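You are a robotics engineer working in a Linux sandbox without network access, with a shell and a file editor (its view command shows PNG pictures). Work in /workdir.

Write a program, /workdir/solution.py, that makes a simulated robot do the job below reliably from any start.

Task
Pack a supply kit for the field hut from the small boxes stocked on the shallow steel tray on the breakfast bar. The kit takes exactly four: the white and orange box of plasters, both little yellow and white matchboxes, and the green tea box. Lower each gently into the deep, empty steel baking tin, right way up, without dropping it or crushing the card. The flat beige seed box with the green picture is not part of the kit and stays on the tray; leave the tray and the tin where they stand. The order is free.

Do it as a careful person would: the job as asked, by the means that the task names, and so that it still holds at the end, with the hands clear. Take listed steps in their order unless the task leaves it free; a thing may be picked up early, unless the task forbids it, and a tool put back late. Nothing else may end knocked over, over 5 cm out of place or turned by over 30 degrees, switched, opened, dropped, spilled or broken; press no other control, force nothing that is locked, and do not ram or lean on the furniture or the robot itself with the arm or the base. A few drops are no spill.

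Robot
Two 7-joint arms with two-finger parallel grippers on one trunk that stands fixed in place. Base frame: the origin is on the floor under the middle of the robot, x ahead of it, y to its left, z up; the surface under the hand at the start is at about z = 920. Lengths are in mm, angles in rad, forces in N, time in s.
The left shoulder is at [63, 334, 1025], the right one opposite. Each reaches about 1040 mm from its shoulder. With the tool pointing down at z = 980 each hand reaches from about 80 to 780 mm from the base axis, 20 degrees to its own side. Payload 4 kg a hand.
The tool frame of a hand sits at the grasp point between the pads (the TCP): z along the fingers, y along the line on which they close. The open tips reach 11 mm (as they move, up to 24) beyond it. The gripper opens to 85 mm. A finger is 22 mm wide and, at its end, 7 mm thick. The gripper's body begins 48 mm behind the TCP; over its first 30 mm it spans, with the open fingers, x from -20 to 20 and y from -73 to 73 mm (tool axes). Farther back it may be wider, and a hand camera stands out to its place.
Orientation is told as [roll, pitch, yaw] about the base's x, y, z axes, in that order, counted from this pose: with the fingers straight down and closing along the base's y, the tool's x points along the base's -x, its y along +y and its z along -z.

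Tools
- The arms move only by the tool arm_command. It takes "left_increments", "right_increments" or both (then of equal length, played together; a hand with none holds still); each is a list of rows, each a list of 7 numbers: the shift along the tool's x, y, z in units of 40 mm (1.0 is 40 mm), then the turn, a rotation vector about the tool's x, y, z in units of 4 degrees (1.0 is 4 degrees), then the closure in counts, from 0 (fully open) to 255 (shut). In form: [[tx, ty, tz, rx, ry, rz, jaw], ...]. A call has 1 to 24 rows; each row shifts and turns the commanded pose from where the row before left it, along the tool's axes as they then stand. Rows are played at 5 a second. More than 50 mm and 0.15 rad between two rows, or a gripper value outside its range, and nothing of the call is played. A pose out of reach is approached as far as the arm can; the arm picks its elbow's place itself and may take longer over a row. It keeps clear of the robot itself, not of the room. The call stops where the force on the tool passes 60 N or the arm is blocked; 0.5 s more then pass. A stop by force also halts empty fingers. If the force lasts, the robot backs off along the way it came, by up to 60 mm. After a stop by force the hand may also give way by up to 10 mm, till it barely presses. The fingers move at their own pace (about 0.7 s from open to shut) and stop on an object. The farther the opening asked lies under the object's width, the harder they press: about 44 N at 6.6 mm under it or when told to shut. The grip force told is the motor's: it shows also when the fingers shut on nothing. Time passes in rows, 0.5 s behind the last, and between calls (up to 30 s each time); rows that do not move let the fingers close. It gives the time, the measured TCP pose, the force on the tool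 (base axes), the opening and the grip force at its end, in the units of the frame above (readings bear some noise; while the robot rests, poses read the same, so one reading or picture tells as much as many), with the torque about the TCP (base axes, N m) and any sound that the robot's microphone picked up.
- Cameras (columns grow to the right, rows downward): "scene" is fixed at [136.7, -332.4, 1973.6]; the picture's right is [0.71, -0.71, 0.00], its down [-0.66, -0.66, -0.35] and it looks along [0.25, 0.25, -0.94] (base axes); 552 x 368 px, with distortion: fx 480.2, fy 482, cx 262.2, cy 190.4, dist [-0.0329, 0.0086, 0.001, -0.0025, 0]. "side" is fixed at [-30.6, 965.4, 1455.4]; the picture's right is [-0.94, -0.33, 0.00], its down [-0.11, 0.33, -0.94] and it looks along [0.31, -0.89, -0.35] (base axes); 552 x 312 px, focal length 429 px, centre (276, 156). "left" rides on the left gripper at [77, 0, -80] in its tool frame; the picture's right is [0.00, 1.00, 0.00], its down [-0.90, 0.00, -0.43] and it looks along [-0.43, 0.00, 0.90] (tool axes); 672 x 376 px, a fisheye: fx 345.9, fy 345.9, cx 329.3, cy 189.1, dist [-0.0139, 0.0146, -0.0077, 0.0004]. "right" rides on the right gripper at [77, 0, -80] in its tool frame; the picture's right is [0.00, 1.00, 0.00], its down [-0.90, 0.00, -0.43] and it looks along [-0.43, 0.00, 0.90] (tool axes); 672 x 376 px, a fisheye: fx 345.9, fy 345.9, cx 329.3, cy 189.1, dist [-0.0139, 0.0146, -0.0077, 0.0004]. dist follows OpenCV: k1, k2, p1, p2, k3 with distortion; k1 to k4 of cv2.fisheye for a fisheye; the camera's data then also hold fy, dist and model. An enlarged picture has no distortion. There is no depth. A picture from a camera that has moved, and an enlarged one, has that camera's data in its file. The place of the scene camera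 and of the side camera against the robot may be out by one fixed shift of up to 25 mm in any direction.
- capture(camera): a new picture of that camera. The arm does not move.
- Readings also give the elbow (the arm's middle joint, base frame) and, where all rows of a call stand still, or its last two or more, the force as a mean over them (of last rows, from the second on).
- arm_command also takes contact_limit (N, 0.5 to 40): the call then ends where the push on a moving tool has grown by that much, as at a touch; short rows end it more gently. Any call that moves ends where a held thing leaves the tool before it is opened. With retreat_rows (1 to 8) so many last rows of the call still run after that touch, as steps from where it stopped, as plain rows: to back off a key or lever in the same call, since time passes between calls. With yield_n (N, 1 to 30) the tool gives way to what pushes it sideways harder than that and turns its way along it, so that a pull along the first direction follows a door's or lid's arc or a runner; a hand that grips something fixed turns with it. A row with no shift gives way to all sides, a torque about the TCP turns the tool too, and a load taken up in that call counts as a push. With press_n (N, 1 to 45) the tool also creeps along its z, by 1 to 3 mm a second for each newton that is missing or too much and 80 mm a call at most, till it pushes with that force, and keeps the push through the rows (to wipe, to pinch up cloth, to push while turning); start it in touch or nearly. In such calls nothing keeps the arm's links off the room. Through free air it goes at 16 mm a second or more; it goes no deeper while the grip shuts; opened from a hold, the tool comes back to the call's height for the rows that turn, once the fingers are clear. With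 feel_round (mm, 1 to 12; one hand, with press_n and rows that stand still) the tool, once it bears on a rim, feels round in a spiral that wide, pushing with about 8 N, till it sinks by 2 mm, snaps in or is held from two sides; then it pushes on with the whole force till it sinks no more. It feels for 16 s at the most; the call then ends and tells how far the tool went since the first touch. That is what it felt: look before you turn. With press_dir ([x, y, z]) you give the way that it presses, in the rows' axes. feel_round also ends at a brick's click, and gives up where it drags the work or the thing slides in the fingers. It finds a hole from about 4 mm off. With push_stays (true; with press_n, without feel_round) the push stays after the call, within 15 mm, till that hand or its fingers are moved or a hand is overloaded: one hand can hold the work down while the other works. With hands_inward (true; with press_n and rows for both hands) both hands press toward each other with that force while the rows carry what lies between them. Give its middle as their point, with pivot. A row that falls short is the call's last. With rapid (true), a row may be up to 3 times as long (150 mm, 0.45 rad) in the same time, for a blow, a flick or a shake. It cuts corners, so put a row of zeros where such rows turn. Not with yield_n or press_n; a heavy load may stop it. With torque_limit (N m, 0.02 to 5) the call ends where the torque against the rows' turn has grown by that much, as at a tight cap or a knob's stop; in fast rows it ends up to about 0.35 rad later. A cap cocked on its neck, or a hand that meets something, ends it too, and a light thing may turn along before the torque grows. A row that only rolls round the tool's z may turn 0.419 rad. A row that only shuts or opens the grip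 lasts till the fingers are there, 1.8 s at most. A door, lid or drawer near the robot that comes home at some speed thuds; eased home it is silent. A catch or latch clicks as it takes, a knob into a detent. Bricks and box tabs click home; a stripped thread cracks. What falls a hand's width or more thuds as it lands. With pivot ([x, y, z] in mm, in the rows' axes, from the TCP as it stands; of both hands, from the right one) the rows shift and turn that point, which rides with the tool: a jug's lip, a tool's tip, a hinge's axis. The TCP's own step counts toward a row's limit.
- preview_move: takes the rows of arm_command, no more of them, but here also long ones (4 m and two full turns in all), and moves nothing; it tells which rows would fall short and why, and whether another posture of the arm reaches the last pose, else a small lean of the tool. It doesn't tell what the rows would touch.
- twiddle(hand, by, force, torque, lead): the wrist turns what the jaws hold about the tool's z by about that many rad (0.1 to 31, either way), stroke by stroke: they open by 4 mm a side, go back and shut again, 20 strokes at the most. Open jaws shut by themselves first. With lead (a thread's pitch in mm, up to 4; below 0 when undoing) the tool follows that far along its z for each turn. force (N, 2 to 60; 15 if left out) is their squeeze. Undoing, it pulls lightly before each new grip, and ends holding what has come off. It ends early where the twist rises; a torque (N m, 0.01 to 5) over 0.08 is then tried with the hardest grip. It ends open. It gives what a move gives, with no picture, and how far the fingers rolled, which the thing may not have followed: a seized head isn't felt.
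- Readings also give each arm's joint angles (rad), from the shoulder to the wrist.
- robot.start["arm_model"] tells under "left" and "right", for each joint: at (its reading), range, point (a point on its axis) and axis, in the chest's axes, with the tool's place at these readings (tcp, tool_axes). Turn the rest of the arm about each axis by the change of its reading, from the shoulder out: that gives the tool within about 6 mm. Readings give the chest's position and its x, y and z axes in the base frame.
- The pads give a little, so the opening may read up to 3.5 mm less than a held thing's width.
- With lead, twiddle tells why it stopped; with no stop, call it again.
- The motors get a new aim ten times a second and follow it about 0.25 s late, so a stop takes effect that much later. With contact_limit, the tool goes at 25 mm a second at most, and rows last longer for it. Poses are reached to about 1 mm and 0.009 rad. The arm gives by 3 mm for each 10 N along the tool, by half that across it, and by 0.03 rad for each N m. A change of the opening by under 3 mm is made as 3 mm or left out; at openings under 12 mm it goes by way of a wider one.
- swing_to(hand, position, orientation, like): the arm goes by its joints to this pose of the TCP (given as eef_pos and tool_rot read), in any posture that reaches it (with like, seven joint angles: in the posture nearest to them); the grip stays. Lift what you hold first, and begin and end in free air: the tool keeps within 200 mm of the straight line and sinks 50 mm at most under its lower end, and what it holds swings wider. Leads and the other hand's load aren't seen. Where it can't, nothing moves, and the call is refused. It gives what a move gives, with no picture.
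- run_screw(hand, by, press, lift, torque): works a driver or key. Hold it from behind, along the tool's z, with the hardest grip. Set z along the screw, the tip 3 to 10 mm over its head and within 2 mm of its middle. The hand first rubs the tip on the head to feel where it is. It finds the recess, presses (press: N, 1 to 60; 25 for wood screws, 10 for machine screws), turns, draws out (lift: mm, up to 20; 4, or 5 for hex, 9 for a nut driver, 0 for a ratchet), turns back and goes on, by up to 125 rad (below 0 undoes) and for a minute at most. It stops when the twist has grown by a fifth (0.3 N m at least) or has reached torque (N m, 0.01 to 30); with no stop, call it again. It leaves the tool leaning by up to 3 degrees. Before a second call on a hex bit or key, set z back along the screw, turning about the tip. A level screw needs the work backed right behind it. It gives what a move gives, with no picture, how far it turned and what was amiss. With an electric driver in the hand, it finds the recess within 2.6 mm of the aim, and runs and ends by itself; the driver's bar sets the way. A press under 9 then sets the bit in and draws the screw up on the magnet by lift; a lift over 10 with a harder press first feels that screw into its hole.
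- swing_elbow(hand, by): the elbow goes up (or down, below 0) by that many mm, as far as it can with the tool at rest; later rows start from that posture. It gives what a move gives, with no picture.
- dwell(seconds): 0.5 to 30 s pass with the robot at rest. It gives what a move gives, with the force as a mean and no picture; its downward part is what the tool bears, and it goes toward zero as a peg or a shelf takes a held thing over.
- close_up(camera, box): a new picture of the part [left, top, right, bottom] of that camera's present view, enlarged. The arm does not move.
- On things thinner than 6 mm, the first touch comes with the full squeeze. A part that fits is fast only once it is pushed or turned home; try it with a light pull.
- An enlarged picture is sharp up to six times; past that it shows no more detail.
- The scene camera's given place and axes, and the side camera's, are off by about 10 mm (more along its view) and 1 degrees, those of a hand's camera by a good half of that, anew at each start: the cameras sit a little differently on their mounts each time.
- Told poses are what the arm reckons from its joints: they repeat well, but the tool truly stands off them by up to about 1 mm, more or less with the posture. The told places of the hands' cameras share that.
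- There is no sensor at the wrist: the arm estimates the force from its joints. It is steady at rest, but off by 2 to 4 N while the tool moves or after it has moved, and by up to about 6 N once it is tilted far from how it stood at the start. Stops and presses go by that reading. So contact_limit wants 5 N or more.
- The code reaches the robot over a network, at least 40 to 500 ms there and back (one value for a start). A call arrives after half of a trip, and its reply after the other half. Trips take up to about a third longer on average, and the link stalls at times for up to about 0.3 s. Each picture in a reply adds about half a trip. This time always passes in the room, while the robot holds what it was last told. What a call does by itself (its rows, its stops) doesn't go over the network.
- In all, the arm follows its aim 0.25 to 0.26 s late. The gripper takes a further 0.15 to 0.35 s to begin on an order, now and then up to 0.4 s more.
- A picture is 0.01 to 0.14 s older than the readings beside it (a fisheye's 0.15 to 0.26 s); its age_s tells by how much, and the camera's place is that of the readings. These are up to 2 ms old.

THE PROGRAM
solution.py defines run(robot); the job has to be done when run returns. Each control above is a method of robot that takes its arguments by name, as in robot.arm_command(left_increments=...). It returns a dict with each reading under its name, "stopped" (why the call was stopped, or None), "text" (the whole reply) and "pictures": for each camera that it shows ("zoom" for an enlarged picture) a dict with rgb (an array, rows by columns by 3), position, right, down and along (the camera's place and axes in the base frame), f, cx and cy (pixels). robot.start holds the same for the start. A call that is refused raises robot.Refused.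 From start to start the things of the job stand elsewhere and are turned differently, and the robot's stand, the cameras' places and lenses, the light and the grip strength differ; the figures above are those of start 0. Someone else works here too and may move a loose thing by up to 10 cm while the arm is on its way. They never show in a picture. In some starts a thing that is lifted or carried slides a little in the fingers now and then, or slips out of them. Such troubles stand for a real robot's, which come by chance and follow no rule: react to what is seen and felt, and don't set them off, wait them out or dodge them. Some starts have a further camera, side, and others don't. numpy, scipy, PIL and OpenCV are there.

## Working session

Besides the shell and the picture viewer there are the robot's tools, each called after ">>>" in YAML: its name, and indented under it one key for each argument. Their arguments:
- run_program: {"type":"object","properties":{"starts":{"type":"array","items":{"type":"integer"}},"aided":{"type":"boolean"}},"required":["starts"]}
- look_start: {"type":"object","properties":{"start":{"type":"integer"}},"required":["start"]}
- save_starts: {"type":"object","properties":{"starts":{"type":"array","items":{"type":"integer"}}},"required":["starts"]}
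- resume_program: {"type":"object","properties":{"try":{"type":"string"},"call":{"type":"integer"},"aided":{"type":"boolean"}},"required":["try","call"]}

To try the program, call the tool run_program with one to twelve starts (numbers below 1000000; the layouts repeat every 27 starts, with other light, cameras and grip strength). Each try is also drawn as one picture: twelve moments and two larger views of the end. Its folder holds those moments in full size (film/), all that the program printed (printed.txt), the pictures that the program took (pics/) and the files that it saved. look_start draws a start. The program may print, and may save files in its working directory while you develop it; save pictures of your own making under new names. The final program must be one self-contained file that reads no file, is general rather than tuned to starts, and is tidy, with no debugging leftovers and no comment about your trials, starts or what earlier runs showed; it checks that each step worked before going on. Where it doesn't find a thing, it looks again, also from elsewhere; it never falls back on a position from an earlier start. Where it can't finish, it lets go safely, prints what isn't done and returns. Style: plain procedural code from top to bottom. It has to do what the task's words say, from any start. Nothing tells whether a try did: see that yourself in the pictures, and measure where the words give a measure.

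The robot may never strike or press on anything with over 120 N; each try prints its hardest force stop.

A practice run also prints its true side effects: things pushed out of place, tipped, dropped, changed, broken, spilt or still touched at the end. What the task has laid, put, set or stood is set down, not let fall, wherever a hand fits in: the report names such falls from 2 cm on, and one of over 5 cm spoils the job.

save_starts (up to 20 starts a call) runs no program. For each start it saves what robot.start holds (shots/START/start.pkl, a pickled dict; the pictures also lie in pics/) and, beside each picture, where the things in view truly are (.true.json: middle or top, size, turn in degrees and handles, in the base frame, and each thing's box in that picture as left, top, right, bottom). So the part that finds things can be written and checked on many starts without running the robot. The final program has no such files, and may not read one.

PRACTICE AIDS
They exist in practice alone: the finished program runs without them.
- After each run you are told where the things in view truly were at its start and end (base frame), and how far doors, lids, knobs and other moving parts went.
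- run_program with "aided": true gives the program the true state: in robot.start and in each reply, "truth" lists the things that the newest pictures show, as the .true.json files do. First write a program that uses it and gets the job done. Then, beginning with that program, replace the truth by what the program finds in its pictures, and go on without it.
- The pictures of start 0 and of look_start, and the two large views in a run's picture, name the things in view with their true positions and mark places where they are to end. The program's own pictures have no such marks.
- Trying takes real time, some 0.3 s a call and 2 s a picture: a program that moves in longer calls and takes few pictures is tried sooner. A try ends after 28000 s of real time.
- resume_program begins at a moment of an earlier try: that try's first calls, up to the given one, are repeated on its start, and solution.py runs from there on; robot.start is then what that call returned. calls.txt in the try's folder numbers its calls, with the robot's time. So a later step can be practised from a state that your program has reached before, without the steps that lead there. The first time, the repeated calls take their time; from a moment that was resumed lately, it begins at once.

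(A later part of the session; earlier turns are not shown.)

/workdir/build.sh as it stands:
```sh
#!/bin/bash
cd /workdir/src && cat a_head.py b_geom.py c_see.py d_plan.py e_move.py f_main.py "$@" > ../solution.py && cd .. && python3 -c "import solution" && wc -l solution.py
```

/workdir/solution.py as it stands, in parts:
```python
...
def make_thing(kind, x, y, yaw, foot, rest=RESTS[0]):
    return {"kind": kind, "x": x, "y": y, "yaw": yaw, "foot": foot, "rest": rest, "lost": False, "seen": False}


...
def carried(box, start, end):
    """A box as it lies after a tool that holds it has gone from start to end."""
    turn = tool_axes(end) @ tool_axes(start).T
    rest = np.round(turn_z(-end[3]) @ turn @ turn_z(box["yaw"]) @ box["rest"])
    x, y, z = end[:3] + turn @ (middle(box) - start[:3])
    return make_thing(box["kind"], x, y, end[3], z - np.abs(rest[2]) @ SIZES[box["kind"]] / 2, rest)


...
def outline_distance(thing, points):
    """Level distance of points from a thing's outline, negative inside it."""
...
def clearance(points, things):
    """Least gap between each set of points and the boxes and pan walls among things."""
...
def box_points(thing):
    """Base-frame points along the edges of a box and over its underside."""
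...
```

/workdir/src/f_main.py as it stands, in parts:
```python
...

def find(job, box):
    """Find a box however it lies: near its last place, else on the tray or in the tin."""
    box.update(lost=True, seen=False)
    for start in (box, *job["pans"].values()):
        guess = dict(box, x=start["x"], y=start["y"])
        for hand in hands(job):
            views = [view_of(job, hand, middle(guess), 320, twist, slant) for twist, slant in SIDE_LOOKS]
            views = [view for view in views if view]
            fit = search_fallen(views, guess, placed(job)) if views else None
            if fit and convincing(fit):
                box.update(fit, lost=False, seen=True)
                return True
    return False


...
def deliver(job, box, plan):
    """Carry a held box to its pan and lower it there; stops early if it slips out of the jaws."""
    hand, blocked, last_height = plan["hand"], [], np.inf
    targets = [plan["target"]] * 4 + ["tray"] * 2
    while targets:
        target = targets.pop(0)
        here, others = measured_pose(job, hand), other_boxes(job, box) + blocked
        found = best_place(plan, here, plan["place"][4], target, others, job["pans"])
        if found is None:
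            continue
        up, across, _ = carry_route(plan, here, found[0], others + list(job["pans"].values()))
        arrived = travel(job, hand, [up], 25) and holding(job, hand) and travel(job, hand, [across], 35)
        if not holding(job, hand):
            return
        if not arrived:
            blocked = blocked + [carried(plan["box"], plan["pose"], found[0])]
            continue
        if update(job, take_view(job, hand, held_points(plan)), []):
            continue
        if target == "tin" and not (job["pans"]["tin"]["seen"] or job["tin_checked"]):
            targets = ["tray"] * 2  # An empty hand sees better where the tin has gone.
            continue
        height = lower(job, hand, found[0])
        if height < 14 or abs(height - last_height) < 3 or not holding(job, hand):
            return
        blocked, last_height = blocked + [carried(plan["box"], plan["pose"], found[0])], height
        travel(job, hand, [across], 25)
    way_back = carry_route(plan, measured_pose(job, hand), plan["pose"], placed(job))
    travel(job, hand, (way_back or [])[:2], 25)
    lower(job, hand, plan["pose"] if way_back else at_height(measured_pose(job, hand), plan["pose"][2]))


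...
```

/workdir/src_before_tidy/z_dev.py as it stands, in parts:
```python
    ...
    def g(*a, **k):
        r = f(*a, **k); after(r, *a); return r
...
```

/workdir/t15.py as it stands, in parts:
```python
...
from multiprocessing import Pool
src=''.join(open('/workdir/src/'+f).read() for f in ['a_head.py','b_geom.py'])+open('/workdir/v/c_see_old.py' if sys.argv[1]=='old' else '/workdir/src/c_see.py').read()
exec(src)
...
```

```bash
cd /workdir && for s in 5 10 16 20 22; do echo "== $s"; sed -n '/^DROPPED/,$p' runs/013_start$s/log.txt | grep -v "^   #\|want seen\|CHANGED" | grep -v "T matches" | awk '/^ *T /{t=$0; next} {if(t!="")print t; t=""; print}' | sed -e 's/np.float64//g; s/array//g; s/  */ /g' | cut -c1-165 | head -34; done
```

```text
== 5
DROPPED
 T box of p [668.0, -139.0, 982.0] -93.0 49
FIND True plas 666.0,-171.8,87 s-1798 v1.00 c0.67 o0.48 ERR 32.9
PLAN plas 666.0,-171.8,87 s-1798 v1.00 c0.67 o0.48 ERR 32.9 ('right', 'tin', ([ 665.85, -173.65, 1014.85, 1.51, 0.26]), ([ 714.36, -330.61, 1018.85, 7.52, 0.26]), (2
 MOVED
 want UNSEEN plas 667.0,-158.8,88 s77 v1.00 c0.36 o0.51 ERR 19.8
TAKE FAILED
PLAN plas 667.7,-161.8,88 s92 v1.00 c0.44 o0.53 ERR 22.8 ('right', 'tin', ([ 667.64, -163.65, 1014.85, 1.53, 0.26]), ([ 714.36, -330.61, 1018.85, 7.52, 0.26]), (26.0
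 want UNSEEN plas 667.7,-161.8,88 s92 v1.00 c0.44 o0.53 ERR 22.8
 want UNSEEN plas 667.7,-161.8,88 s92 v1.00 c0.44 o0.53 ERR 22.8
TAKE FAILED
PLAN plas 667.7,-162.1,88 s98 v1.00 c0.43 o0.55 ERR 23.1 ('right', 'tin', ([ 667.64, -163.9 , 1014.85, 1.53, 0.26]), ([ 714.36, -330.61, 1018.85, 7.52, 0.26]), (26.0
 want UNSEEN plas 668.2,-157.6,-90 s83 v1.00 c0.33 o0.49 ERR 18.6
TAKE FAILED
 MOVED
PLAN plas 667.5,-177.3,84 s-6 v1.00 c0.50 o0.47 ERR 38.3 ('right', 'tin', ([ 667.28, -179.14, 1014.85, 1.47, 0.26]), ([ 714.36, -330.61, 1018.85, 7.52, 0.26]), (26.0
 MOVED
 MOVED
 T box of p [666.0, -138.0, 982.0] -88.0 49
TAKE ok
 T box of p [727.0, -293.0, 986.0] -109.0 53
LOWER -1.7
 T box of p [716.0, -325.0, 960.0] -174.0 90
 want UNSEEN plas 714.5,-330.2,71 s16 v1.00 c0.31 o0.51 ERR 5.4
 want UNSEEN plas 714.5,-330.2,71 s16 v1.00 c0.31 o0.51 ERR 5.4
 want UNSEEN plas 714.5,-330.2,71 s16 v1.00 c0.31 o0.51 ERR 5.4
 want UNSEEN plas 714.5,-330.2,71 s16 v1.00 c0.31 o0.51 ERR 5.4
 want UNSEEN plas 714.5,-330.2,71 s16 v1.00 c0.31 o0.51 ERR 5.4
 want UNSEEN plas 714.5,-330.2,71 s16 v1.00 c0.31 o0.51 ERR 5.4
 want UNSEEN plas 714.5,-330.2,71 s16 v1.00 c0.31 o0.51 ERR 5.4
FIND True plas 715.8,-325.4,71 tip1 s2949 v1.00 c0.70 o0.69 ERR 0.5
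PLAN plas 715.8,-325.4,71 tip1 s2949 v1.00 c0.70 o0.69 ERR 0.5 ('right', 'tray', ([ 710.1 , -342.09, 985.85, 4.38, -0.26]), ([533. , 39.58, 994.08, 1.83, 1.31]), (26
 T box of p [716.0, -325.0, 960.0] 171.0 90
TAKE ok
== 10
DROPPED
 T mountain [562.0, -83.0, 992.0] -121.0 19
UNWIND right
UNWIND left
UNWIND right
REACH FAILED right [ 363.43 -23.21 1131.73 0.79 0.79]
FIND True tea 569.5,-58.0,60 tip1 s-2921 v0.77 c0.92 o0.47 ERR 26.1
PLAN tea 569.5,-58.0,60 tip1 s-2921 v0.77 c0.92 o0.47 ERR 26.1 ('right', 'tray', ([ 563.94, -67.48, 1028.83, 4.18, -0.26]), ([437.78, 99.86, 969.99, 1.82, 1.31]), (6
 want UNSEEN tea 569.5,-58.0,60 tip1 s-2921 v0.77 c0.92 o0.47 ERR 26.1
 want UNSEEN tea 569.5,-58.0,60 tip1 s-2921 v0.77 c0.92 o0.47 ERR 26.1
TAKE FAILED
 MOVED
PLAN tea 553.8,-91.8,59 tip1 s2266 v1.00 c0.97 o0.47 ERR 12.0 ('right', 'tray', ([ 548.03, -101.13, 1028.83, 4.16, -0.26]), ([437.78, 99.86, 969.99, 1.82, 1.31]), (6
 want UNSEEN tea 553.8,-91.8,59 tip1 s2266 v1.00 c0.97 o0.47 ERR 12.0
 want UNSEEN tea 553.8,-91.8,59 tip1 s2266 v1.00 c0.97 o0.47 ERR 12.0
TAKE FAILED
 want UNSEEN tea 553.8,-91.8,59 tip1 s2266 v1.00 c0.97 o0.47 ERR 12.0
 want UNSEEN tea 553.8,-91.8,59 tip1 s2266 v1.00 c0.97 o0.47 ERR 12.0
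 want UNSEEN tea 553.8,-91.8,59 tip1 s2266 v1.00 c0.97 o0.47 ERR 12.0
 want UNSEEN tea 553.8,-91.8,59 tip1 s2266 v1.00 c0.97 o0.47 ERR 12.0
 want UNSEEN tea 553.8,-91.8,59 tip1 s2266 v1.00 c0.97 o0.47 ERR 12.0
 want UNSEEN tea 553.8,-91.8,59 tip1 s2266 v1.00 c0.97 o0.47 ERR 12.0
UNWIND right
FIND True tea 546.2,-111.5,-119 tip1 s3159 v0.67 c0.95 o0.51 ERR 32.6
PLAN plas 516.0,179.1,-90 s258 v1.00 c0.63 o0.66 ERR 0.9 ('right', 'tin', ([ 515.94, 177.25, 1018.85, 7.85, 0.26]), ([ 629.41, -335.47, 1018.85, 6.28, 0.26]), (26.0)
 T mountain [561.0, -83.0, 992.0] -121.0 19
TAKE ok
 T mountain [561.0, -83.0, 991.0] -120.0 19
LOWER 0.7
 T mountain [561.0, -82.0, 991.0] -120.0 19
PLAN tea 546.2,-111.5,-119 tip1 s3159 v0.67 c0.95 o0.51 ERR 33.0 ('right', 'tray', ([ 551.49, -101.84, 1024.83, 7.36, -0.26]), ([437.78, 99.86, 969.99, 1.82, 1.31]),
 want UNSEEN tea 546.2,-111.5,-119 tip1 s3159 v0.67 c0.95 o0.51 ERR 33.0
 want UNSEEN tea 546.2,-111.5,-119 tip1 s3159 v0.67 c0.95 o0.51 ERR 33.0
TAKE FAILED
== 16
DROPPED
 T mountain [484.0, -320.0, 959.0] -175.0 0
FIND True plas 352.9,-319.0,95 s286 v0.95 c0.65 o0.52 ERR 26.2
PLAN plas 352.9,-319.0,95 s286 v0.95 c0.65 o0.52 ERR 26.2 ('right', 'tin', ([ 352.91, -318.97, 1010.51, 6.37, 0. ]), ([ 538.64, -447.24, 1014.51, 6.36, 0. ]), (72.0)
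 want UNSEEN plas 352.9,-319.0,95 s286 v0.95 c0.65 o0.52 ERR 26.2
 want UNSEEN plas 352.9,-319.0,95 s286 v0.95 c0.65 o0.52 ERR 26.2
TAKE FAILED
PLAN plas 352.7,-317.7,95 s120 v0.91 c0.48 o0.52 ERR 26.3 ('right', 'tin', ([ 352.66, -317.72, 1010.51, 6.37, 0. ]), ([ 538.64, -447.24, 1014.51, 6.36, 0. ]), (72.0)
 want UNSEEN plas 356.4,-317.0,96 s29 v0.81 c0.33 o0.47 ERR 22.6
TAKE FAILED
PLAN plas 353.2,-318.0,95 s103 v0.89 c0.48 o0.51 ERR 25.9 ('right', 'tin', ([ 353.16, -317.97, 1010.51, 6.37, 0. ]), ([ 538.64, -447.24, 1014.51, 6.36, 0. ]), (72.0)
 want UNSEEN plas 353.2,-318.0,95 s103 v0.89 c0.48 o0.51 ERR 25.9
 want UNSEEN plas 353.2,-318.0,95 s103 v0.89 c0.48 o0.51 ERR 25.9
TAKE FAILED
PLAN plas 353.2,-318.0,95 s118 v0.90 c0.50 o0.52 ERR 25.9 ('right', 'tin', ([ 353.16, -317.97, 1010.51, 6.37, 0. ]), ([ 538.64, -447.24, 1014.51, 6.36, 0. ]), (72.0)
 want UNSEEN plas 356.7,-317.5,96 s33 v0.81 c0.34 o0.47 ERR 22.3
TAKE FAILED
PLAN plas 353.4,-317.7,95 s103 v0.89 c0.47 o0.51 ERR 25.6 ('right', 'tin', ([ 353.41, -317.72, 1010.51, 6.37, 0. ]), ([ 538.64, -447.24, 1014.51, 6.36, 0. ]), (72.0)
 MOVED
TAKE FAILED
 want UNSEEN plas 411.4,-315.7,-84 s46 v0.99 c1.23 o0.49 ERR 32.4
real time 699 cpu 100
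== 20
DROPPED
 T okra see [490.0, -32.0, 930.0] -91.0 0
UNWIND right
FIND True plas 536.9,-70.4,-103 tip1 s266 v0.99 c0.61 o0.49 ERR 3.3
 MOVED
PLAN plas 539.2,-49.1,-107 tip1 s147 v0.95 c0.56 o0.54 ERR 23.5 ('left', 'tray', ([538.62, -50.86, 985.85, 4.41, -0.26]), ([545.39, 41.15, 978.33, 7.33, 1.31]), (26.
 want UNSEEN plas 539.2,-49.1,-107 tip1 s147 v0.95 c0.56 o0.54 ERR 23.5
 want UNSEEN plas 539.2,-49.1,-107 tip1 s147 v0.95 c0.56 o0.54 ERR 23.5
TAKE FAILED
 MOVED
PLAN plas 533.2,-64.9,-108 tip1 s448 v1.00 c0.49 o0.66 ERR 7.2 ('left', 'tray', ([532.58, -66.6 , 985.85, 4.39, -0.26]), ([545.39, 41.15, 978.33, 7.33, 1.31]), (26.0
 want UNSEEN plas 536.4,-67.1,-105 tip1 s77 v0.93 c0.58 o0.51 ERR 5.5
TAKE FAILED
PLAN plas 532.7,-65.4,-109 tip1 s439 v1.00 c0.49 o0.65 ERR 6.8 ('left', 'tray', ([532.07, -67.09, 985.85, 4.39, -0.26]), ([545.39, 41.15, 978.33, 7.33, 1.31]), (26.0
 MOVED
 want UNSEEN plas 536.9,-66.9,-104 tip1 s78 v0.95 c0.58 o0.51 ERR 5.9
TAKE FAILED
 MOVED
PLAN plas 532.7,-65.9,-109 tip1 s433 v1.00 c0.49 o0.64 ERR 6.3 ('left', 'tray', ([532.07, -67.59, 985.85, 4.39, -0.26]), ([545.39, 41.15, 978.33, 7.33, 1.31]), (26.0
 MOVED
 want UNSEEN plas 536.7,-67.1,-104 tip1 s69 v0.95 c0.58 o0.51 ERR 5.6
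TAKE FAILED
 MOVED
PLAN plas 532.7,-65.6,-109 tip1 s446 v1.00 c0.49 o0.66 ERR 6.5 ('left', 'tray', ([532.07, -67.34, 985.85, 4.38, -0.26]), ([545.39, 41.15, 978.33, 7.33, 1.31]), (26.0
 MOVED
 want UNSEEN plas 536.7,-67.4,-104 tip1 s80 v0.94 c0.59 o0.51 ERR 5.4
TAKE FAILED
 MOVED
PLAN plas 532.7,-65.4,-109 tip1 s441 v1.00 c0.46 o0.65 ERR 6.8 ('left', 'tray', ([532.07, -67.09, 985.85, 4.39, -0.26]), ([545.39, 41.15, 978.33, 7.33, 1.31]), (26.0
 MOVED
 want UNSEEN plas 536.9,-66.9,-104 tip1 s70 v0.95 c0.58 o0.50 ERR 5.9
TAKE FAILED
 MOVED
PLAN plas 532.7,-65.6,-109 tip1 s459 v1.00 c0.47 o0.67 ERR 6.5 ('left', 'tray', ([532.07, -67.34, 985.85, 4.39, -0.26]), ([545.39, 41.15, 978.33, 7.33, 1.31]), (26.0
== 22
DROPPED
 T mountain [580.0, -202.0, 954.0] -30.0 90
FIND True tea 580.9,-202.1,150 tip2 s19187 v1.00 c0.90 o0.81 ERR 0.9
PLAN tea 580.9,-202.1,150 tip2 s19187 v1.00 c0.90 o0.81 ERR 0.9 ('right', 'tray', ([ 580.73, -202.01, 966.17, 5.77, -0.26]), ([603.59, 148.94, 983.78, 1.57, 1.31]), 
 T mountain [579.0, -203.0, 954.0] -29.0 90
TAKE ok
 T mountain [603.0, 161.0, 984.0] 97.0 90
LOWER 0.2
 T mountain [603.0, 161.0, 984.0] 172.0 90
PLAN tea 603.8,162.5,90 tip1 s4172 v1.00 c0.96 o0.77 ERR 1.7 ('left', 'tray', ([ 592.79, 162.38, 1028.83, 3.31, -0.26]), ([615.75, 164.03, 969.84, 7.59, 1.31]), (60.
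 T mountain [602.0, 164.0, 984.0] -87.0 90
TAKE ok
 T mountain [628.0, 207.0, 962.0] -106.0 175
LOWER 1.4
 T mountain [627.0, 207.0, 959.0] -105.0 180
PLAN plas 708.1,278.6,89 s547 v1.00 c0.86 o0.56 ERR 1.8 ('left', 'tin', ([ 708.21, 289.51, 1027.64, 4.7 , 0.61]), ([ 688. , -104.46, 1027.64, 0.06, 0.61]), (26.0), (
 T box of p [707.0, 280.0, 977.0] -90.0 0
TAKE ok
 T box of p [699.0, -104.0, 977.0] 3.0 0
LOWER 0.7
 T box of p [699.0, -105.0, 976.0] 3.0 0
PLAN tea 627.4,207.4,75 s3474 v0.90 c0.94 o0.69 ERR 0.6 ('right', 'tin', ([626.52, 204.21, 984.15, 1.3 , 0.44]), ([ 595.35, -212.85, 984.15, 0.06, 0.44]), (60.0), (8
 T mountain [627.0, 208.0, 959.0] -105.0 180
TAKE ok
 T mountain [599.0, -212.0, 959.0] -176.0 180
LOWER 1.5
real time 811 cpu 95
```

```bash
cd /workdir && cat > v/slides.py <<'E'
import glob,re,numpy as np,ast
n=0;st=0;ev=[]
for d in sorted(glob.glob('runs/00[3-9]_*')+glob.glob('runs/01[12]_*')):
    try:L=open(d+'/log.txt').read().split('\n')
    except: continue
    st+=1;tcp=None;track=None
    for i,l in enumerate(L):
        m=re.match(r'\s+#(\d+) [\d.]+ [lr] n=\d+ (\[.*?\]) F.*? w([\d.]+) g([\d.]+)',l)
        if m:
            tcp=np.array(ast.literal_eval(m.group(2)));g=float(m.group(4));num=m.group(1)
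            if g>1.5 and track is None: track=[];n+=1
            if g<=1.5 and track is not None:
                if len(track)>1:
                    a=np.array(track)
                    if np.ptp(a[:,0])>2.5 or np.ptp(a[:,1])>2.5 or a[:,2].max()>2: ev.append((d[5:],num,kind,np.round(a,0).tolist()))
                track=None
        m=re.match(r'\s+T (.{8}) (\[.*?\]) (\S+) (\d+)',l)
        if m and track is not None:
            c=np.array(ast.literal_eval(m.group(2)))
            if np.linalg.norm(c-tcp)<80: track.append([np.hypot(*(c-tcp)[:2]),(c-tcp)[2],int(m.group(4))]);kind=m.group(1)
print(st,'starts',n,'grips')
for e in ev:print(e)
E
python3 v/slides.py | cut -c1-200; grep -l "left the tool\|leaves the tool\|slip" runs/0*/log.txt runs/0*/printed.txt 2>/dev/null | head
```

```text
56 starts 212 grips
('007_start30', '58', 'mountain', [[1.0, -19.0, 0.0], [0.0, -20.0, 0.0], [1.0, -20.0, 0.0], [1.0, -20.0, 0.0], [1.0, -20.0, 0.0], [12.0, -63.0, 0.0], [1.0, -20.0, 0.0]])
('007_start41', '61', 'mountain', [[0.0, -20.0, 0.0], [1.0, -20.0, 0.0], [1.0, -20.0, 0.0], [0.0, -20.0, 0.0], [1.0, -20.0, 0.0], [71.0, -34.0, 0.0], [1.0, -20.0, 0.0]])
('007_start44', '56', 'mountain', [[1.0, -21.0, 0.0], [1.0, -21.0, 0.0], [0.0, -21.0, 0.0], [1.0, -21.0, 0.0], [12.0, -64.0, 0.0], [1.0, -21.0, 0.0]])
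('007_start49', '78', 'box of p', [[2.0, -42.0, 0.0], [3.0, -43.0, 1.0], [5.0, -42.0, 0.0], [5.0, -41.0, 0.0], [4.0, -42.0, 0.0], [5.0, -43.0, 1.0], [5.0, -42.0, 0.0]])
('008_start30', '87', 'mountain', [[0.0, -20.0, 0.0], [0.0, -21.0, 0.0], [0.0, -20.0, 0.0], [0.0, -19.0, 6.0], [2.0, -17.0, 11.0], [2.0, -16.0, 14.0], [2.0, -17.0, 14.0], [1.0, -16.0, 14.0], [2.0, -17
('009_start49', '85', 'mountain', [[1.0, -21.0, 0.0], [1.0, -21.0, 0.0], [4.0, -20.0, 0.0], [4.0, -21.0, 0.0], [4.0, -21.0, 0.0]])
('009_start49', '103', 'box of p', [[2.0, -40.0, 0.0], [3.0, -41.0, 0.0], [5.0, -41.0, 0.0], [5.0, -41.0, 0.0], [5.0, -40.0, 0.0]])
('012_start11324', '51', 'matches ', [[12.0, -18.0, 0.0], [12.0, -18.0, 0.0], [9.0, -20.0, 10.0], [8.0, -20.0, 10.0], [9.0, -19.0, 8.0]])
```

```bash
cd /workdir && python3 - <<'E'
def sub(path,a,b):
    path='/workdir/src/'+path
    s=open(path).read(); assert s.count(a)==1,(path,a,s.count(a)); open(path,'w').write(s.replace(a,b))
sub('f_main.py','''        else:
            find(job, box)
    if not (box["lost"]''','''        else:
            print(f"The {box['kind']} box slipped out of the jaws.")
            find(job, box)
    if not (box["lost"]''')
sub('f_main.py','''        if not arrived:
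            blocked = blocked + [carried(plan["box"], plan["pose"], found[0])]
            continue
''','''        if not arrived:
            blocked.append(carried(plan["box"], plan["pose"], found[0]))
            continue
''')
sub('f_main.py','''        blocked, last_height = blocked + [carried(plan["box"], plan["pose"], found[0])], height
''','''        blocked.append(carried(plan["box"], plan["pose"], found[0]))
        last_height = height
''')
sub('f_main.py','''    """Carry a held box to its pan and lower it there; stops early if it slips out of the jaws."""
''','''    """Carry a held box to its pan and lower it there; stops early if it slips out of the jaws.

    A place that is out of reach or not free is given up for another, and last for the tray. An early
    touch at the same height in two places means that the box has slid down in the jaws.
    """
''')
E
./build.sh; awk 'length>116{print FNR": "length}' solution.py; grep -n -i "truth\|open(\|pickle\|debug\|trial\|start [0-9]" solution.py; sed -n '/^def take(/,/^def check_tin/p' solution.py
```

```text
1229 solution.py
def take(job, box, plan):
    """Close the jaws on a box, looking at it on the way; gives the plan as carried out, or None."""
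    hand = plan["hand"]
    job["opening"][hand] = plan["opening"]
    for near in (False, True):
        hover = hover_over(plan["pose"], box)
        if not (travel(job, hand, [hover]) if near else go(job, hand, stand_off(job, hover))):
            return None
        update(job, take_view(job, hand), [box])
        plan = followed(plan, box, other_boxes(job, box), job["pans"])
        if plan is None or near and not box["seen"]:
            return None
    travel(job, hand, [hover_over(plan["pose"], box)])
    feel_down(job, hand, plan["pose"], 5)
    fit = refined(take_view(job, hand), box, others_than(job, box), 2)
    in_place = fit["in_sight"] < 0.5 or fit["colour"] > 0.75 * EVIDENCE[box["kind"]][1] and apart(fit, box) < 15
    if in_place and measured_pose(job, hand)[2] < plan["pose"][2] + 4:
        for squeeze in (SQUEEZE, SQUEEZE + 3):
            set_jaws(job, hand, plan["width"] - squeeze)
            if reading(job, hand, "grasp_force") > 4:
                break
        if holding(job, hand) and abs(reading(job, hand, "gripper_width") - plan["width"]) < 6:
            return plan
    withdraw(job, hand, box, plan["opening"])
    box["seen"] = False
    return None


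def lower(job, hand, place):
    """Lower a held box till it touches; tells how far over place that was."""
    feel_down(job, hand, place + SET_DOWN_GAP / 2 * UP, 5)
    for _ in range(2):
        feel_down(job, hand, place - 8 * UP, 2)
        height = measured_pose(job, hand)[2] - place[2]
        if height < 2.5 or not holding(job, hand):
            break
    return height


def deliver(job, box, plan):
    """Carry a held box to its pan and lower it there; stops early if it slips out of the jaws.

    A place that is out of reach or not free is given up for another, and last for the tray. An early
    touch at the same height in two places means that the box has slid down in the jaws.
    """
    hand, blocked, last_height = plan["hand"], [], np.inf
    targets = [plan["target"]] * 4 + ["tray"] * 2
    while targets:
        target = targets.pop(0)
        here, others = measured_pose(job, hand), other_boxes(job, box) + blocked
        found = best_place(plan, here, plan["place"][4], target, others, job["pans"])
        if found is None:
            continue
        up, across, _ = carry_route(plan, here, found[0], others + list(job["pans"].values()))
        arrived = travel(job, hand, [up], 25) and holding(job, hand) and travel(job, hand, [across], 35)
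        if not holding(job, hand):
            return
        if not arrived:
            blocked.append(carried(plan["box"], plan["pose"], found[0]))
            continue
        if update(job, take_view(job, hand, held_points(plan)), []):
            continue
        if target == "tin" and not (job["pans"]["tin"]["seen"] or job["tin_checked"]):
            targets = ["tray"] * 2  # An empty hand sees better where the tin has gone.
            continue
        height = lower(job, hand, found[0])
        if height < 14 or abs(height - last_height) < 3 or not holding(job, hand):
            return
        blocked.append(carried(plan["box"], plan["pose"], found[0]))
        last_height = height
        travel(job, hand, [across], 25)
    way_back = carry_route(plan, measured_pose(job, hand), plan["pose"], placed(job))
    travel(job, hand, (way_back or [])[:2], 25)
    lower(job, hand, plan["pose"] if way_back else at_height(measured_pose(job, hand), plan["pose"][2]))


def move_box(job, box):
    """Make one move with a box and see where it has ended."""
    plan = plan_box(box, other_boxes(job, box), job["pans"])
    plan = plan and take(job, box, plan)
    if plan:
        hand = plan["hand"]
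        box["lost"] = True
        deliver(job, box, plan)
        kept = holding(job, hand)
        box.update(carried(plan["box"], plan["pose"], measured_pose(job, hand)), foot=PAN_FLOOR_Z)
        withdraw(job, hand, box, plan["width"] + RELEASE)
        if kept:
            update(job, take_view(job, hand), [box])
        else:
            print(f"The {box['kind']} box slipped out of the jaws.")
            find(job, box)
    if not (box["lost"] or box["seen"] or look_for(job, box, 300)):
        find(job, box)
    if plan:
        job["tin_checked"] = not job["pans"]["tin"]["seen"] and look_for(job, job["pans"]["tin"], 340)


def check_tin(job):
```

>>> run_program:
  starts: [27000,27013,54016,81020,108022,135018,162014,189025,216019,243024,270011,297007]

```text
start 27000: the program ran to its end; ended at 301 s after 108 calls; force stops 0; side effects: none; picture: runs/014_start27000/film.png
truly, at the start (base frame, mm): box of plasters middle [436.0, 180.0, 976.0], turned -90.0 degrees; baking tin middle [416.0, -379.0, 945.0], turned -108.0 degrees; matches box middle [336.0, 180.0, 932.0], turned -90.0 degrees; matches box middle [336.0, 80.0, 932.0], turned -90.0 degrees; mountain tea box middle [436.0, 0.0, 959.0], turned -90.0 degrees; coffee tray middle [386.0, 80.0, 930.0], turned -90.0 degrees; okra seed box middle [336.0, -20.0, 930.0], turned -90.0 degrees
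truly, at the end (base frame, mm): box of plasters middle [373.0, -366.0, 976.0], turned 161.0 degrees; baking tin middle [416.0, -379.0, 945.0], turned -108.0 degrees; matches box middle [358.0, -410.0, 932.0], turned 161.0 degrees; matches box middle [393.0, -484.0, 932.0], turned -18.0 degrees; mountain tea box middle [449.0, -389.0, 959.0], turned -108.0 degrees; ballpoint pen middle [349.0, -732.0, 924.0], turned -130.0 degrees; biscuit tin lid middle [655.0, -685.0, 1021.0], turned to -0.0 degrees (shut 0.0, open 110.0)
truly, parts that move: biscuit tin lid turns from 0 (shut) to 110 (open) degrees: -0 at the start, -0 to -0 on the way, -0 at the end; rear van wheels turns from 0 (shut) to 360 (open) degrees: -0 at the start, -0 to -0 on the way, -0 at the end; front van wheels turns from 0 (shut) to 360 (open) degrees: -0 at the start, -0 to -0 on the way, -0 at the end
The kit is packed.

start 27013: the program ran to its end; ended at 266 s after 103 calls; force stops 0; side effects: none; picture: runs/014_start27013/film.png
truly, at the start (base frame, mm): box of plasters middle [512.0, 230.0, 976.0], turned -90.0 degrees; baking tin middle [535.0, -310.0, 945.0], turned -16.0 degrees; matches box middle [412.0, 230.0, 932.0], turned -90.0 degrees; matches box middle [412.0, 130.0, 932.0], turned -90.0 degrees; mountain tea box middle [512.0, 50.0, 959.0], turned -90.0 degrees; coffee tray middle [462.0, 130.0, 930.0], turned -90.0 degrees; okra seed box middle [412.0, 30.0, 930.0], turned -90.0 degrees
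truly, at the end (base frame, mm): box of plasters middle [631.0, -362.0, 976.0], turned -106.0 degrees; baking tin middle [535.0, -310.0, 945.0], turned -16.0 degrees; matches box middle [620.0, -275.0, 932.0], turned -106.0 degrees; matches box middle [589.0, -337.0, 932.0], turned -106.0 degrees; mountain tea box middle [527.0, -297.0, 959.0], turned -106.0 degrees; ballpoint pen middle [349.0, -682.0, 924.0], turned -130.0 degrees; biscuit tin lid middle [655.0, -635.0, 1021.0], turned to -0.0 degrees (shut 0.0, open 110.0)
truly, parts that move: biscuit tin lid turns from 0 (shut) to 110 (open) degrees: -0 at the start, -0 to -0 on the way, -0 at the end; front van wheels turns from 0 (shut) to 360 (open) degrees: -0 at the start, -0 to -0 on the way, -0 at the end; rear van wheels turns from 0 (shut) to 360 (open) degrees: -0 at the start, -0 to -0 on the way, -0 at the end
The kit is packed.

start 54016: the program ran to its end; ended at 290 s after 107 calls; force stops 0; side effects: none; picture: runs/014_start54016/film.png
truly, at the start (base frame, mm): box of plasters middle [642.0, 287.0, 976.0], turned -90.0 degrees; baking tin middle [474.0, -369.0, 945.0], turned -86.0 degrees; matches box middle [542.0, 287.0, 932.0], turned -90.0 degrees; matches box middle [542.0, 187.0, 932.0], turned -90.0 degrees; mountain tea box middle [642.0, 107.0, 959.0], turned -90.0 degrees; okra seed box middle [542.0, 87.0, 930.0], turned -90.0 degrees
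truly, at the end (base frame, mm): box of plasters middle [412.0, -288.0, 976.0], turned -86.0 degrees; baking tin middle [474.0, -369.0, 945.0], turned -86.0 degrees; matches box middle [536.0, -435.0, 932.0], turned -176.0 degrees; matches box middle [469.0, -453.0, 932.0], turned -176.0 degrees; mountain tea box middle [486.0, -368.0, 959.0], turned -176.0 degrees; ballpoint pen middle [399.0, -682.0, 924.0], turned -130.0 degrees
truly, parts that move: biscuit tin lid turns from 0 (shut) to 110 (open) degrees: -0 at the start, -0 to -0 on the way, -0 at the end; front van wheels turns from 0 (shut) to 360 (open) degrees: -0 at the start, -0 to -0 on the way, -0 at the end; rear van wheels turns from 0 (shut) to 360 (open) degrees: -0 at the start, -0 to -0 on the way, -0 at the end
The kit is packed.

start 81020: the program ran to its end; ended at 274 s after 103 calls; force stops 0; side effects: none; picture: runs/014_start81020/film.png
truly, at the start (base frame, mm): box of plasters middle [592.0, 168.0, 976.0], turned -90.0 degrees; baking tin middle [406.0, -339.0, 945.0], turned -110.0 degrees; matches box middle [492.0, 168.0, 932.0], turned -90.0 degrees; matches box middle [492.0, 68.0, 932.0], turned -90.0 degrees; mountain tea box middle [592.0, -12.0, 959.0], turned -90.0 degrees; okra seed box middle [492.0, -32.0, 930.0], turned -90.0 degrees; coffee tray middle [542.0, 68.0, 930.0], turned -90.0 degrees
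truly, at the end (base frame, mm): box of plasters middle [431.0, -437.0, 976.0], turned -110.0 degrees; baking tin middle [406.0, -339.0, 945.0], turned -110.0 degrees; matches box middle [361.0, -360.0, 932.0], turned 160.0 degrees; matches box middle [358.0, -435.0, 932.0], turned -20.0 degrees; mountain tea box middle [429.0, -310.0, 959.0], turned 160.0 degrees; ballpoint pen middle [349.0, -682.0, 924.0], turned -130.0 degrees; biscuit tin lid middle [655.0, -635.0, 1021.0], turned to -0.0 degrees (shut 0.0, open 110.0)
truly, parts that move: biscuit tin lid turns from 0 (shut) to 110 (open) degrees: -0 at the start, -0 to -0 on the way, -0 at the end; rear van wheels turns from 0 (shut) to 360 (open) degrees: -0 at the start, -0 to -0 on the way, -0 at the end; front van wheels turns from 0 (shut) to 360 (open) degrees: -0 at the start, -0 to -0 on the way, -0 at the end
The kit is packed.

start 108022: the program ran to its end; ended at 281 s after 107 calls; force stops 0; side effects: none; picture: runs/014_start108022/film.png
truly, at the start (base frame, mm): box of plasters middle [707.0, 280.0, 976.0], turned -90.0 degrees; baking tin middle [607.0, -179.0, 945.0], turned 3.0 degrees; matches box middle [607.0, 280.0, 932.0], turned -90.0 degrees; matches box middle [607.0, 180.0, 932.0], turned -90.0 degrees; mountain tea box middle [707.0, 100.0, 959.0], turned -90.0 degrees; okra seed box middle [607.0, 80.0, 930.0], turned -90.0 degrees
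truly, at the end (base frame, mm): box of plasters middle [698.0, -105.0, 976.0], turned 4.0 degrees; baking tin middle [607.0, -179.0, 945.0], turned 3.0 degrees; matches box middle [689.0, -164.0, 932.0], turned 168.0 degrees; matches box middle [616.0, -131.0, 932.0], turned -177.0 degrees; mountain tea box middle [585.0, -202.0, 959.0], turned 3.0 degrees; ballpoint pen middle [349.0, -632.0, 924.0], turned -130.0 degrees; biscuit tin lid middle [655.0, -585.0, 1021.0], turned to -0.0 degrees (shut 0.0, open 110.0)
truly, parts that move: biscuit tin lid turns from 0 (shut) to 110 (open) degrees: -0 at the start, -0 to -0 on the way, -0 at the end; front van wheels turns from 0 (shut) to 360 (open) degrees: -0 at the start, -0 to -0 on the way, -0 at the end; rear van wheels turns from 0 (shut) to 360 (open) degrees: -0 at the start, -0 to -0 on the way, -0 at the end
The kit is packed.

start 135018: the program ran to its end; ended at 264 s after 103 calls; force stops 0; side effects: none; picture: runs/014_start135018/film.png
truly, at the start (base frame, mm): box of plasters middle [512.0, 180.0, 976.0], turned -90.0 degrees; baking tin middle [576.0, -325.0, 945.0], turned -120.0 degrees; matches box middle [412.0, 180.0, 932.0], turned -90.0 degrees; matches box middle [412.0, 80.0, 932.0], turned -90.0 degrees; mountain tea box middle [512.0, 0.0, 959.0], turned -90.0 degrees; coffee tray middle [462.0, 80.0, 930.0], turned -90.0 degrees; okra seed box middle [412.0, -20.0, 930.0], turned -90.0 degrees
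truly, at the end (base frame, mm): box of plasters middle [584.0, -424.0, 976.0], turned -121.0 degrees; baking tin middle [576.0, -325.0, 945.0], turned -120.0 degrees; matches box middle [549.0, -350.0, 932.0], turned -121.0 degrees; matches box middle [514.0, -411.0, 932.0], turned -30.0 degrees; mountain tea box middle [598.0, -282.0, 959.0], turned 150.0 degrees; ballpoint pen middle [399.0, -732.0, 924.0], turned -130.0 degrees
truly, parts that move: biscuit tin lid turns from 0 (shut) to 110 (open) degrees: -0 at the start, -0 to -0 on the way, -0 at the end; front van wheels turns from 0 (shut) to 360 (open) degrees: -0 at the start, -0 to -0 on the way, -0 at the end; rear van wheels turns from 0 (shut) to 360 (open) degrees: -0 at the start, -0 to -0 on the way, -0 at the end
The kit is packed.

start 162014: the program ran to its end; ended at 287 s after 112 calls; force stops 0; side effects: none; picture: runs/014_start162014/film.png
truly, at the start (base frame, mm): box of plasters middle [564.0, 230.0, 976.0], turned -90.0 degrees; baking tin middle [720.0, -350.0, 945.0], turned 9.0 degrees; matches box middle [464.0, 230.0, 932.0], turned -90.0 degrees; matches box middle [464.0, 130.0, 932.0], turned -90.0 degrees; mountain tea box middle [564.0, 50.0, 959.0], turned -90.0 degrees; okra seed box middle [464.0, 30.0, 930.0], turned -90.0 degrees; coffee tray middle [514.0, 130.0, 930.0], turned -90.0 degrees
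truly, at the end (base frame, mm): box of plasters middle [810.0, -393.0, 976.0], turned -171.0 degrees; baking tin middle [720.0, -350.0, 945.0], turned 9.0 degrees; matches box middle [728.0, -336.0, 932.0], turned -170.0 degrees; matches box middle [800.0, -324.0, 932.0], turned -81.0 degrees; mountain tea box middle [650.0, -362.0, 959.0], turned 100.0 degrees; ballpoint pen middle [399.0, -682.0, 924.0], turned -130.0 degrees
truly, parts that move: biscuit tin lid turns from 0 (shut) to 110 (open) degrees: -0 at the start, -0 to -0 on the way, -0 at the end; front van wheels turns from 0 (shut) to 360 (open) degrees: -0 at the start, -0 to -0 on the way, -0 at the end; rear van wheels turns from 0 (shut) to 360 (open) degrees: -0 at the start, -0 to -0 on the way, -0 at the end
The kit is packed.

start 189025: the program ran to its end; ended at 326 s after 115 calls; force stops 0; side effects: none; picture: runs/014_start189025/film.png
truly, at the start (base frame, mm): box of plasters middle [642.0, 336.0, 976.0], turned -90.0 degrees; baking tin middle [676.0, -149.0, 945.0], turned -32.0 degrees; matches box middle [542.0, 336.0, 932.0], turned -90.0 degrees; matches box middle [542.0, 236.0, 932.0], turned -90.0 degrees; mountain tea box middle [642.0, 156.0, 959.0], turned -90.0 degrees; okra seed box middle [542.0, 136.0, 930.0], turned -90.0 degrees; coffee tray middle [592.0, 236.0, 930.0], turned -90.0 degrees
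truly, at the end (base frame, mm): box of plasters middle [636.0, -191.0, 976.0], turned 148.0 degrees; baking tin middle [676.0, -149.0, 945.0], turned -32.0 degrees; matches box middle [767.0, -206.0, 932.0], turned 148.0 degrees; matches box middle [712.0, -158.0, 932.0], turned -33.0 degrees; mountain tea box middle [629.0, -91.0, 959.0], turned -32.0 degrees; ballpoint pen middle [399.0, -632.0, 924.0], turned -130.0 degrees
truly, parts that move: front van wheels turns from 0 (shut) to 360 (open) degrees: -0 at the start, -0 to -0 on the way, -0 at the end; biscuit tin lid turns from 0 (shut) to 110 (open) degrees: -0 at the start, -0 to -0 on the way, -0 at the end; rear van wheels turns from 0 (shut) to 360 (open) degrees: -0 at the start, -0 to -0 on the way, -0 at the end
The kit is packed.

start 216019: the program ran to its end; ended at 301 s after 112 calls; force stops 0; side effects: none; picture: runs/014_start216019/film.png
truly, at the start (base frame, mm): box of plasters middle [519.0, 180.0, 976.0], turned -90.0 degrees; baking tin middle [410.0, -329.0, 945.0], turned -97.0 degrees; matches box middle [419.0, 180.0, 932.0], turned -90.0 degrees; matches box middle [419.0, 80.0, 932.0], turned -90.0 degrees; mountain tea box middle [519.0, 0.0, 959.0], turned -90.0 degrees; coffee tray middle [469.0, 80.0, 930.0], turned -90.0 degrees; okra seed box middle [419.0, -20.0, 930.0], turned -90.0 degrees
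truly, at the end (base frame, mm): box of plasters middle [363.0, -431.0, 976.0], turned 174.0 degrees; baking tin middle [410.0, -329.0, 945.0], turned -97.0 degrees; matches box middle [459.0, -406.0, 932.0], turned 173.0 degrees; matches box middle [393.0, -377.0, 932.0], turned 173.0 degrees; mountain tea box middle [425.0, -308.0, 959.0], turned 174.0 degrees; ballpoint pen middle [349.0, -732.0, 924.0], turned -130.0 degrees; biscuit tin lid middle [655.0, -685.0, 1021.0], turned to -0.0 degrees (shut 0.0, open 110.0)
truly, parts that move: biscuit tin lid turns from 0 (shut) to 110 (open) degrees: -0 at the start, -0 to -0 on the way, -0 at the end; front van wheels turns from 0 (shut) to 360 (open) degrees: -0 at the start, -0 to -0 on the way, -0 at the end; rear van wheels turns from 0 (shut) to 360 (open) degrees: -0 at the start, -0 to -0 on the way, -0 at the end
The kit is packed.

start 243024: the program ran to its end; ended at 284 s after 111 calls; force stops 0; side effects: none; picture: runs/014_start243024/film.png
truly, at the start (base frame, mm): box of plasters middle [616.0, 280.0, 976.0], turned -90.0 degrees; baking tin middle [689.0, -319.0, 945.0], turned 1.0 degrees; matches box middle [516.0, 280.0, 932.0], turned -90.0 degrees; matches box middle [516.0, 180.0, 932.0], turned -90.0 degrees; mountain tea box middle [616.0, 100.0, 959.0], turned -90.0 degrees; okra seed box middle [516.0, 80.0, 930.0], turned -90.0 degrees; coffee tray middle [566.0, 180.0, 930.0], turned -90.0 degrees
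truly, at the end (base frame, mm): box of plasters middle [783.0, -259.0, 976.0], turned 167.0 degrees; baking tin middle [689.0, -319.0, 945.0], turned 1.0 degrees; matches box middle [701.0, -318.0, 932.0], turned -179.0 degrees; matches box middle [772.0, -316.0, 932.0], turned -89.0 degrees; mountain tea box middle [618.0, -331.0, 959.0], turned 91.0 degrees; ballpoint pen middle [449.0, -632.0, 924.0], turned -130.0 degrees
truly, parts that move: biscuit tin lid turns from 0 (shut) to 110 (open) degrees: -0 at the start, -0 to -0 on the way, -0 at the end; front van wheels turns from 0 (shut) to 360 (open) degrees: -0 at the start, -0 to -0 on the way, -0 at the end; rear van wheels turns from 0 (shut) to 360 (open) degrees: -0 at the start, -0 to -0 on the way, -0 at the end
The kit is packed.

start 270011: the program ran to its end; ended at 347 s after 132 calls; force stops 0; side effects: none; picture: runs/014_start270011/film.png
truly, at the start (base frame, mm): box of plasters middle [759.0, 180.0, 976.0], turned -90.0 degrees; baking tin middle [634.0, -303.0, 945.0], turned -53.0 degrees; matches box middle [659.0, 180.0, 932.0], turned -90.0 degrees; matches box middle [659.0, 80.0, 932.0], turned -90.0 degrees; mountain tea box middle [759.0, 0.0, 959.0], turned -90.0 degrees; okra seed box middle [659.0, -20.0, 930.0], turned -90.0 degrees; coffee tray middle [709.0, 80.0, 930.0], turned -90.0 degrees
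truly, at the end (base frame, mm): box of plasters middle [557.0, -258.0, 976.0], turned -143.0 degrees; baking tin middle [634.0, -303.0, 945.0], turned -53.0 degrees; matches box middle [715.0, -315.0, 932.0], turned -143.0 degrees; matches box middle [676.0, -376.0, 932.0], turned -143.0 degrees; mountain tea box middle [618.0, -300.0, 959.0], turned -143.0 degrees; ballpoint pen middle [449.0, -732.0, 924.0], turned -130.0 degrees
truly, parts that move: front van wheels turns from 0 (shut) to 360 (open) degrees: -0 at the start, -0 to -0 on the way, -0 at the end; biscuit tin lid turns from 0 (shut) to 110 (open) degrees: -0 at the start, -0 to -0 on the way, -0 at the end; rear van wheels turns from 0 (shut) to 360 (open) degrees: -0 at the start, -0 to -0 on the way, -0 at the end
The kit is packed.

start 297007: the program ran to its end; ended at 285 s after 108 calls; force stops 0; side effects: none; picture: runs/014_start297007/film.png
truly, at the start (base frame, mm): box of plasters middle [642.0, 311.0, 976.0], turned -90.0 degrees; baking tin middle [595.0, -295.0, 945.0], turned 11.0 degrees; matches box middle [542.0, 311.0, 932.0], turned -90.0 degrees; matches box middle [542.0, 211.0, 932.0], turned -90.0 degrees; mountain tea box middle [642.0, 131.0, 959.0], turned -90.0 degrees; okra seed box middle [542.0, 111.0, 930.0], turned -90.0 degrees
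truly, at the end (base frame, mm): box of plasters middle [539.0, -260.0, 976.0], turned -79.0 degrees; baking tin middle [595.0, -295.0, 945.0], turned 11.0 degrees; matches box middle [597.0, -248.0, 932.0], turned 101.0 degrees; matches box middle [674.0, -269.0, 932.0], turned -78.0 degrees; mountain tea box middle [578.0, -334.0, 959.0], turned -169.0 degrees; ballpoint pen middle [399.0, -682.0, 924.0], turned -130.0 degrees
truly, parts that move: front van wheels turns from 0 (shut) to 360 (open) degrees: -0 at the start, -0 to -0 on the way, -0 at the end; biscuit tin lid turns from 0 (shut) to 110 (open) degrees: -0 at the start, -0 to -0 on the way, -0 at the end; rear van wheels turns from 0 (shut) to 360 (open) degrees: -0 at the start, -0 to -0 on the way, -0 at the end
The kit is packed.
```

```bash
cd /workdir && cat > v/check.py <<'E'
import sys;sys.path.insert(0,'/workdir')
import numpy as np,glob,solution as S
from PIL import Image,ImageDraw
# start: tin, plasters, matches, matches, tea as reported at the end (x, y, degrees)
E={27000:[(416,-379,-108),(373,-366,161),(358,-410,161),(393,-484,-18),(449,-389,-108)],
27013:[(535,-310,-16),(631,-362,-106),(620,-275,-106),(589,-337,-106),(527,-297,-106)],
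54016:[(474,-369,-86),(412,-288,-86),(536,-435,-176),(469,-453,-176),(486,-368,-176)],
81020:[(406,-339,-110),(431,-437,-110),(361,-360,160),(358,-435,-20),(429,-310,160)],
108022:[(607,-179,3),(698,-105,4),(689,-164,168),(616,-131,-177),(585,-202,3)],
135018:[(576,-325,-120),(584,-424,-121),(549,-350,-121),(514,-411,-30),(598,-282,150)],
162014:[(720,-350,9),(810,-393,-171),(728,-336,-170),(800,-324,-81),(650,-362,100)],
189025:[(676,-149,-32),(636,-191,148),(767,-206,148),(712,-158,-33),(629,-91,-32)],
216019:[(410,-329,-97),(363,-431,174),(459,-406,173),(393,-377,173),(425,-308,174)],
243024:[(689,-319,1),(783,-259,167),(701,-318,-179),(772,-316,-89),(618,-331,91)],
270011:[(634,-303,-53),(557,-258,-143),(715,-315,-143),(676,-376,-143),(618,-300,-143)],
297007:[(595,-295,11),(539,-260,-79),(597,-248,101),(674,-269,-78),(578,-334,-169)]}
ims=[]
for s,e in E.items():
    T=[S.make_thing(k,x,y,np.radians(a),924) for k,(x,y,a) in zip(('tin','plasters','matches','matches','tea'),e)]
    rim=min(-S.outline_distance(T[0],S.box_points(b)).max() for b in T[1:])
    gap=min(S.clearance(S.box_points(b),[o for o in T[1:] if o is not b]) for b in T[1:])
    print(s,'inside the rim by %.0f mm, least gap between boxes %.0f mm'%(rim,gap))
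    F=sorted(glob.glob(f'runs/014_start{s}/film/*'))
    im=Image.open(f'runs/014_start{s}/film.png').crop((20,600,620,1000)).resize((450,300));ImageDraw.Draw(im).text((4,4),str(s),fill='red');ims.append(np.array(im.convert('RGB')))
print(F)
Image.fromarray(np.vstack([np.hstack(ims[i:i+3]) for i in range(0,12,3)])).save('v/ends.png')
E
python3 v/check.py | cut -c1-400; cmp solution.py runs/014_start27000/solution.py && echo same file
```

```text
27000 inside the rim by 29 mm, least gap between boxes 13 mm
27013 inside the rim by 26 mm, least gap between boxes 15 mm
54016 inside the rim by 26 mm, least gap between boxes 15 mm
81020 inside the rim by 35 mm, least gap between boxes 22 mm
108022 inside the rim by 27 mm, least gap between boxes 16 mm
135018 inside the rim by 37 mm, least gap between boxes 26 mm
162014 inside the rim by 40 mm, least gap between boxes 25 mm
189025 inside the rim by 26 mm, least gap between boxes 19 mm
216019 inside the rim by 25 mm, least gap between boxes 16 mm
243024 inside the rim by 27 mm, least gap between boxes 15 mm
270011 inside the rim by 26 mm, least gap between boxes 15 mm
297007 inside the rim by 29 mm, least gap between boxes 14 mm
['runs/014_start297007/film/00_0s.png', 'runs/014_start297007/film/01_15s.png', 'runs/014_start297007/film/02_30s.png', 'runs/014_start297007/film/03_47s.png', 'runs/014_start297007/film/04_82s.png', 'runs/014_start297007/film/05_117s.png', 'runs/014_start297007/film/06_141s.png', 'runs/014_start297007/film/07_160s.png', 'runs/014_start297007/film/08_190s.png', 'runs/014_start297007/film/09_225s.p
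same file
```

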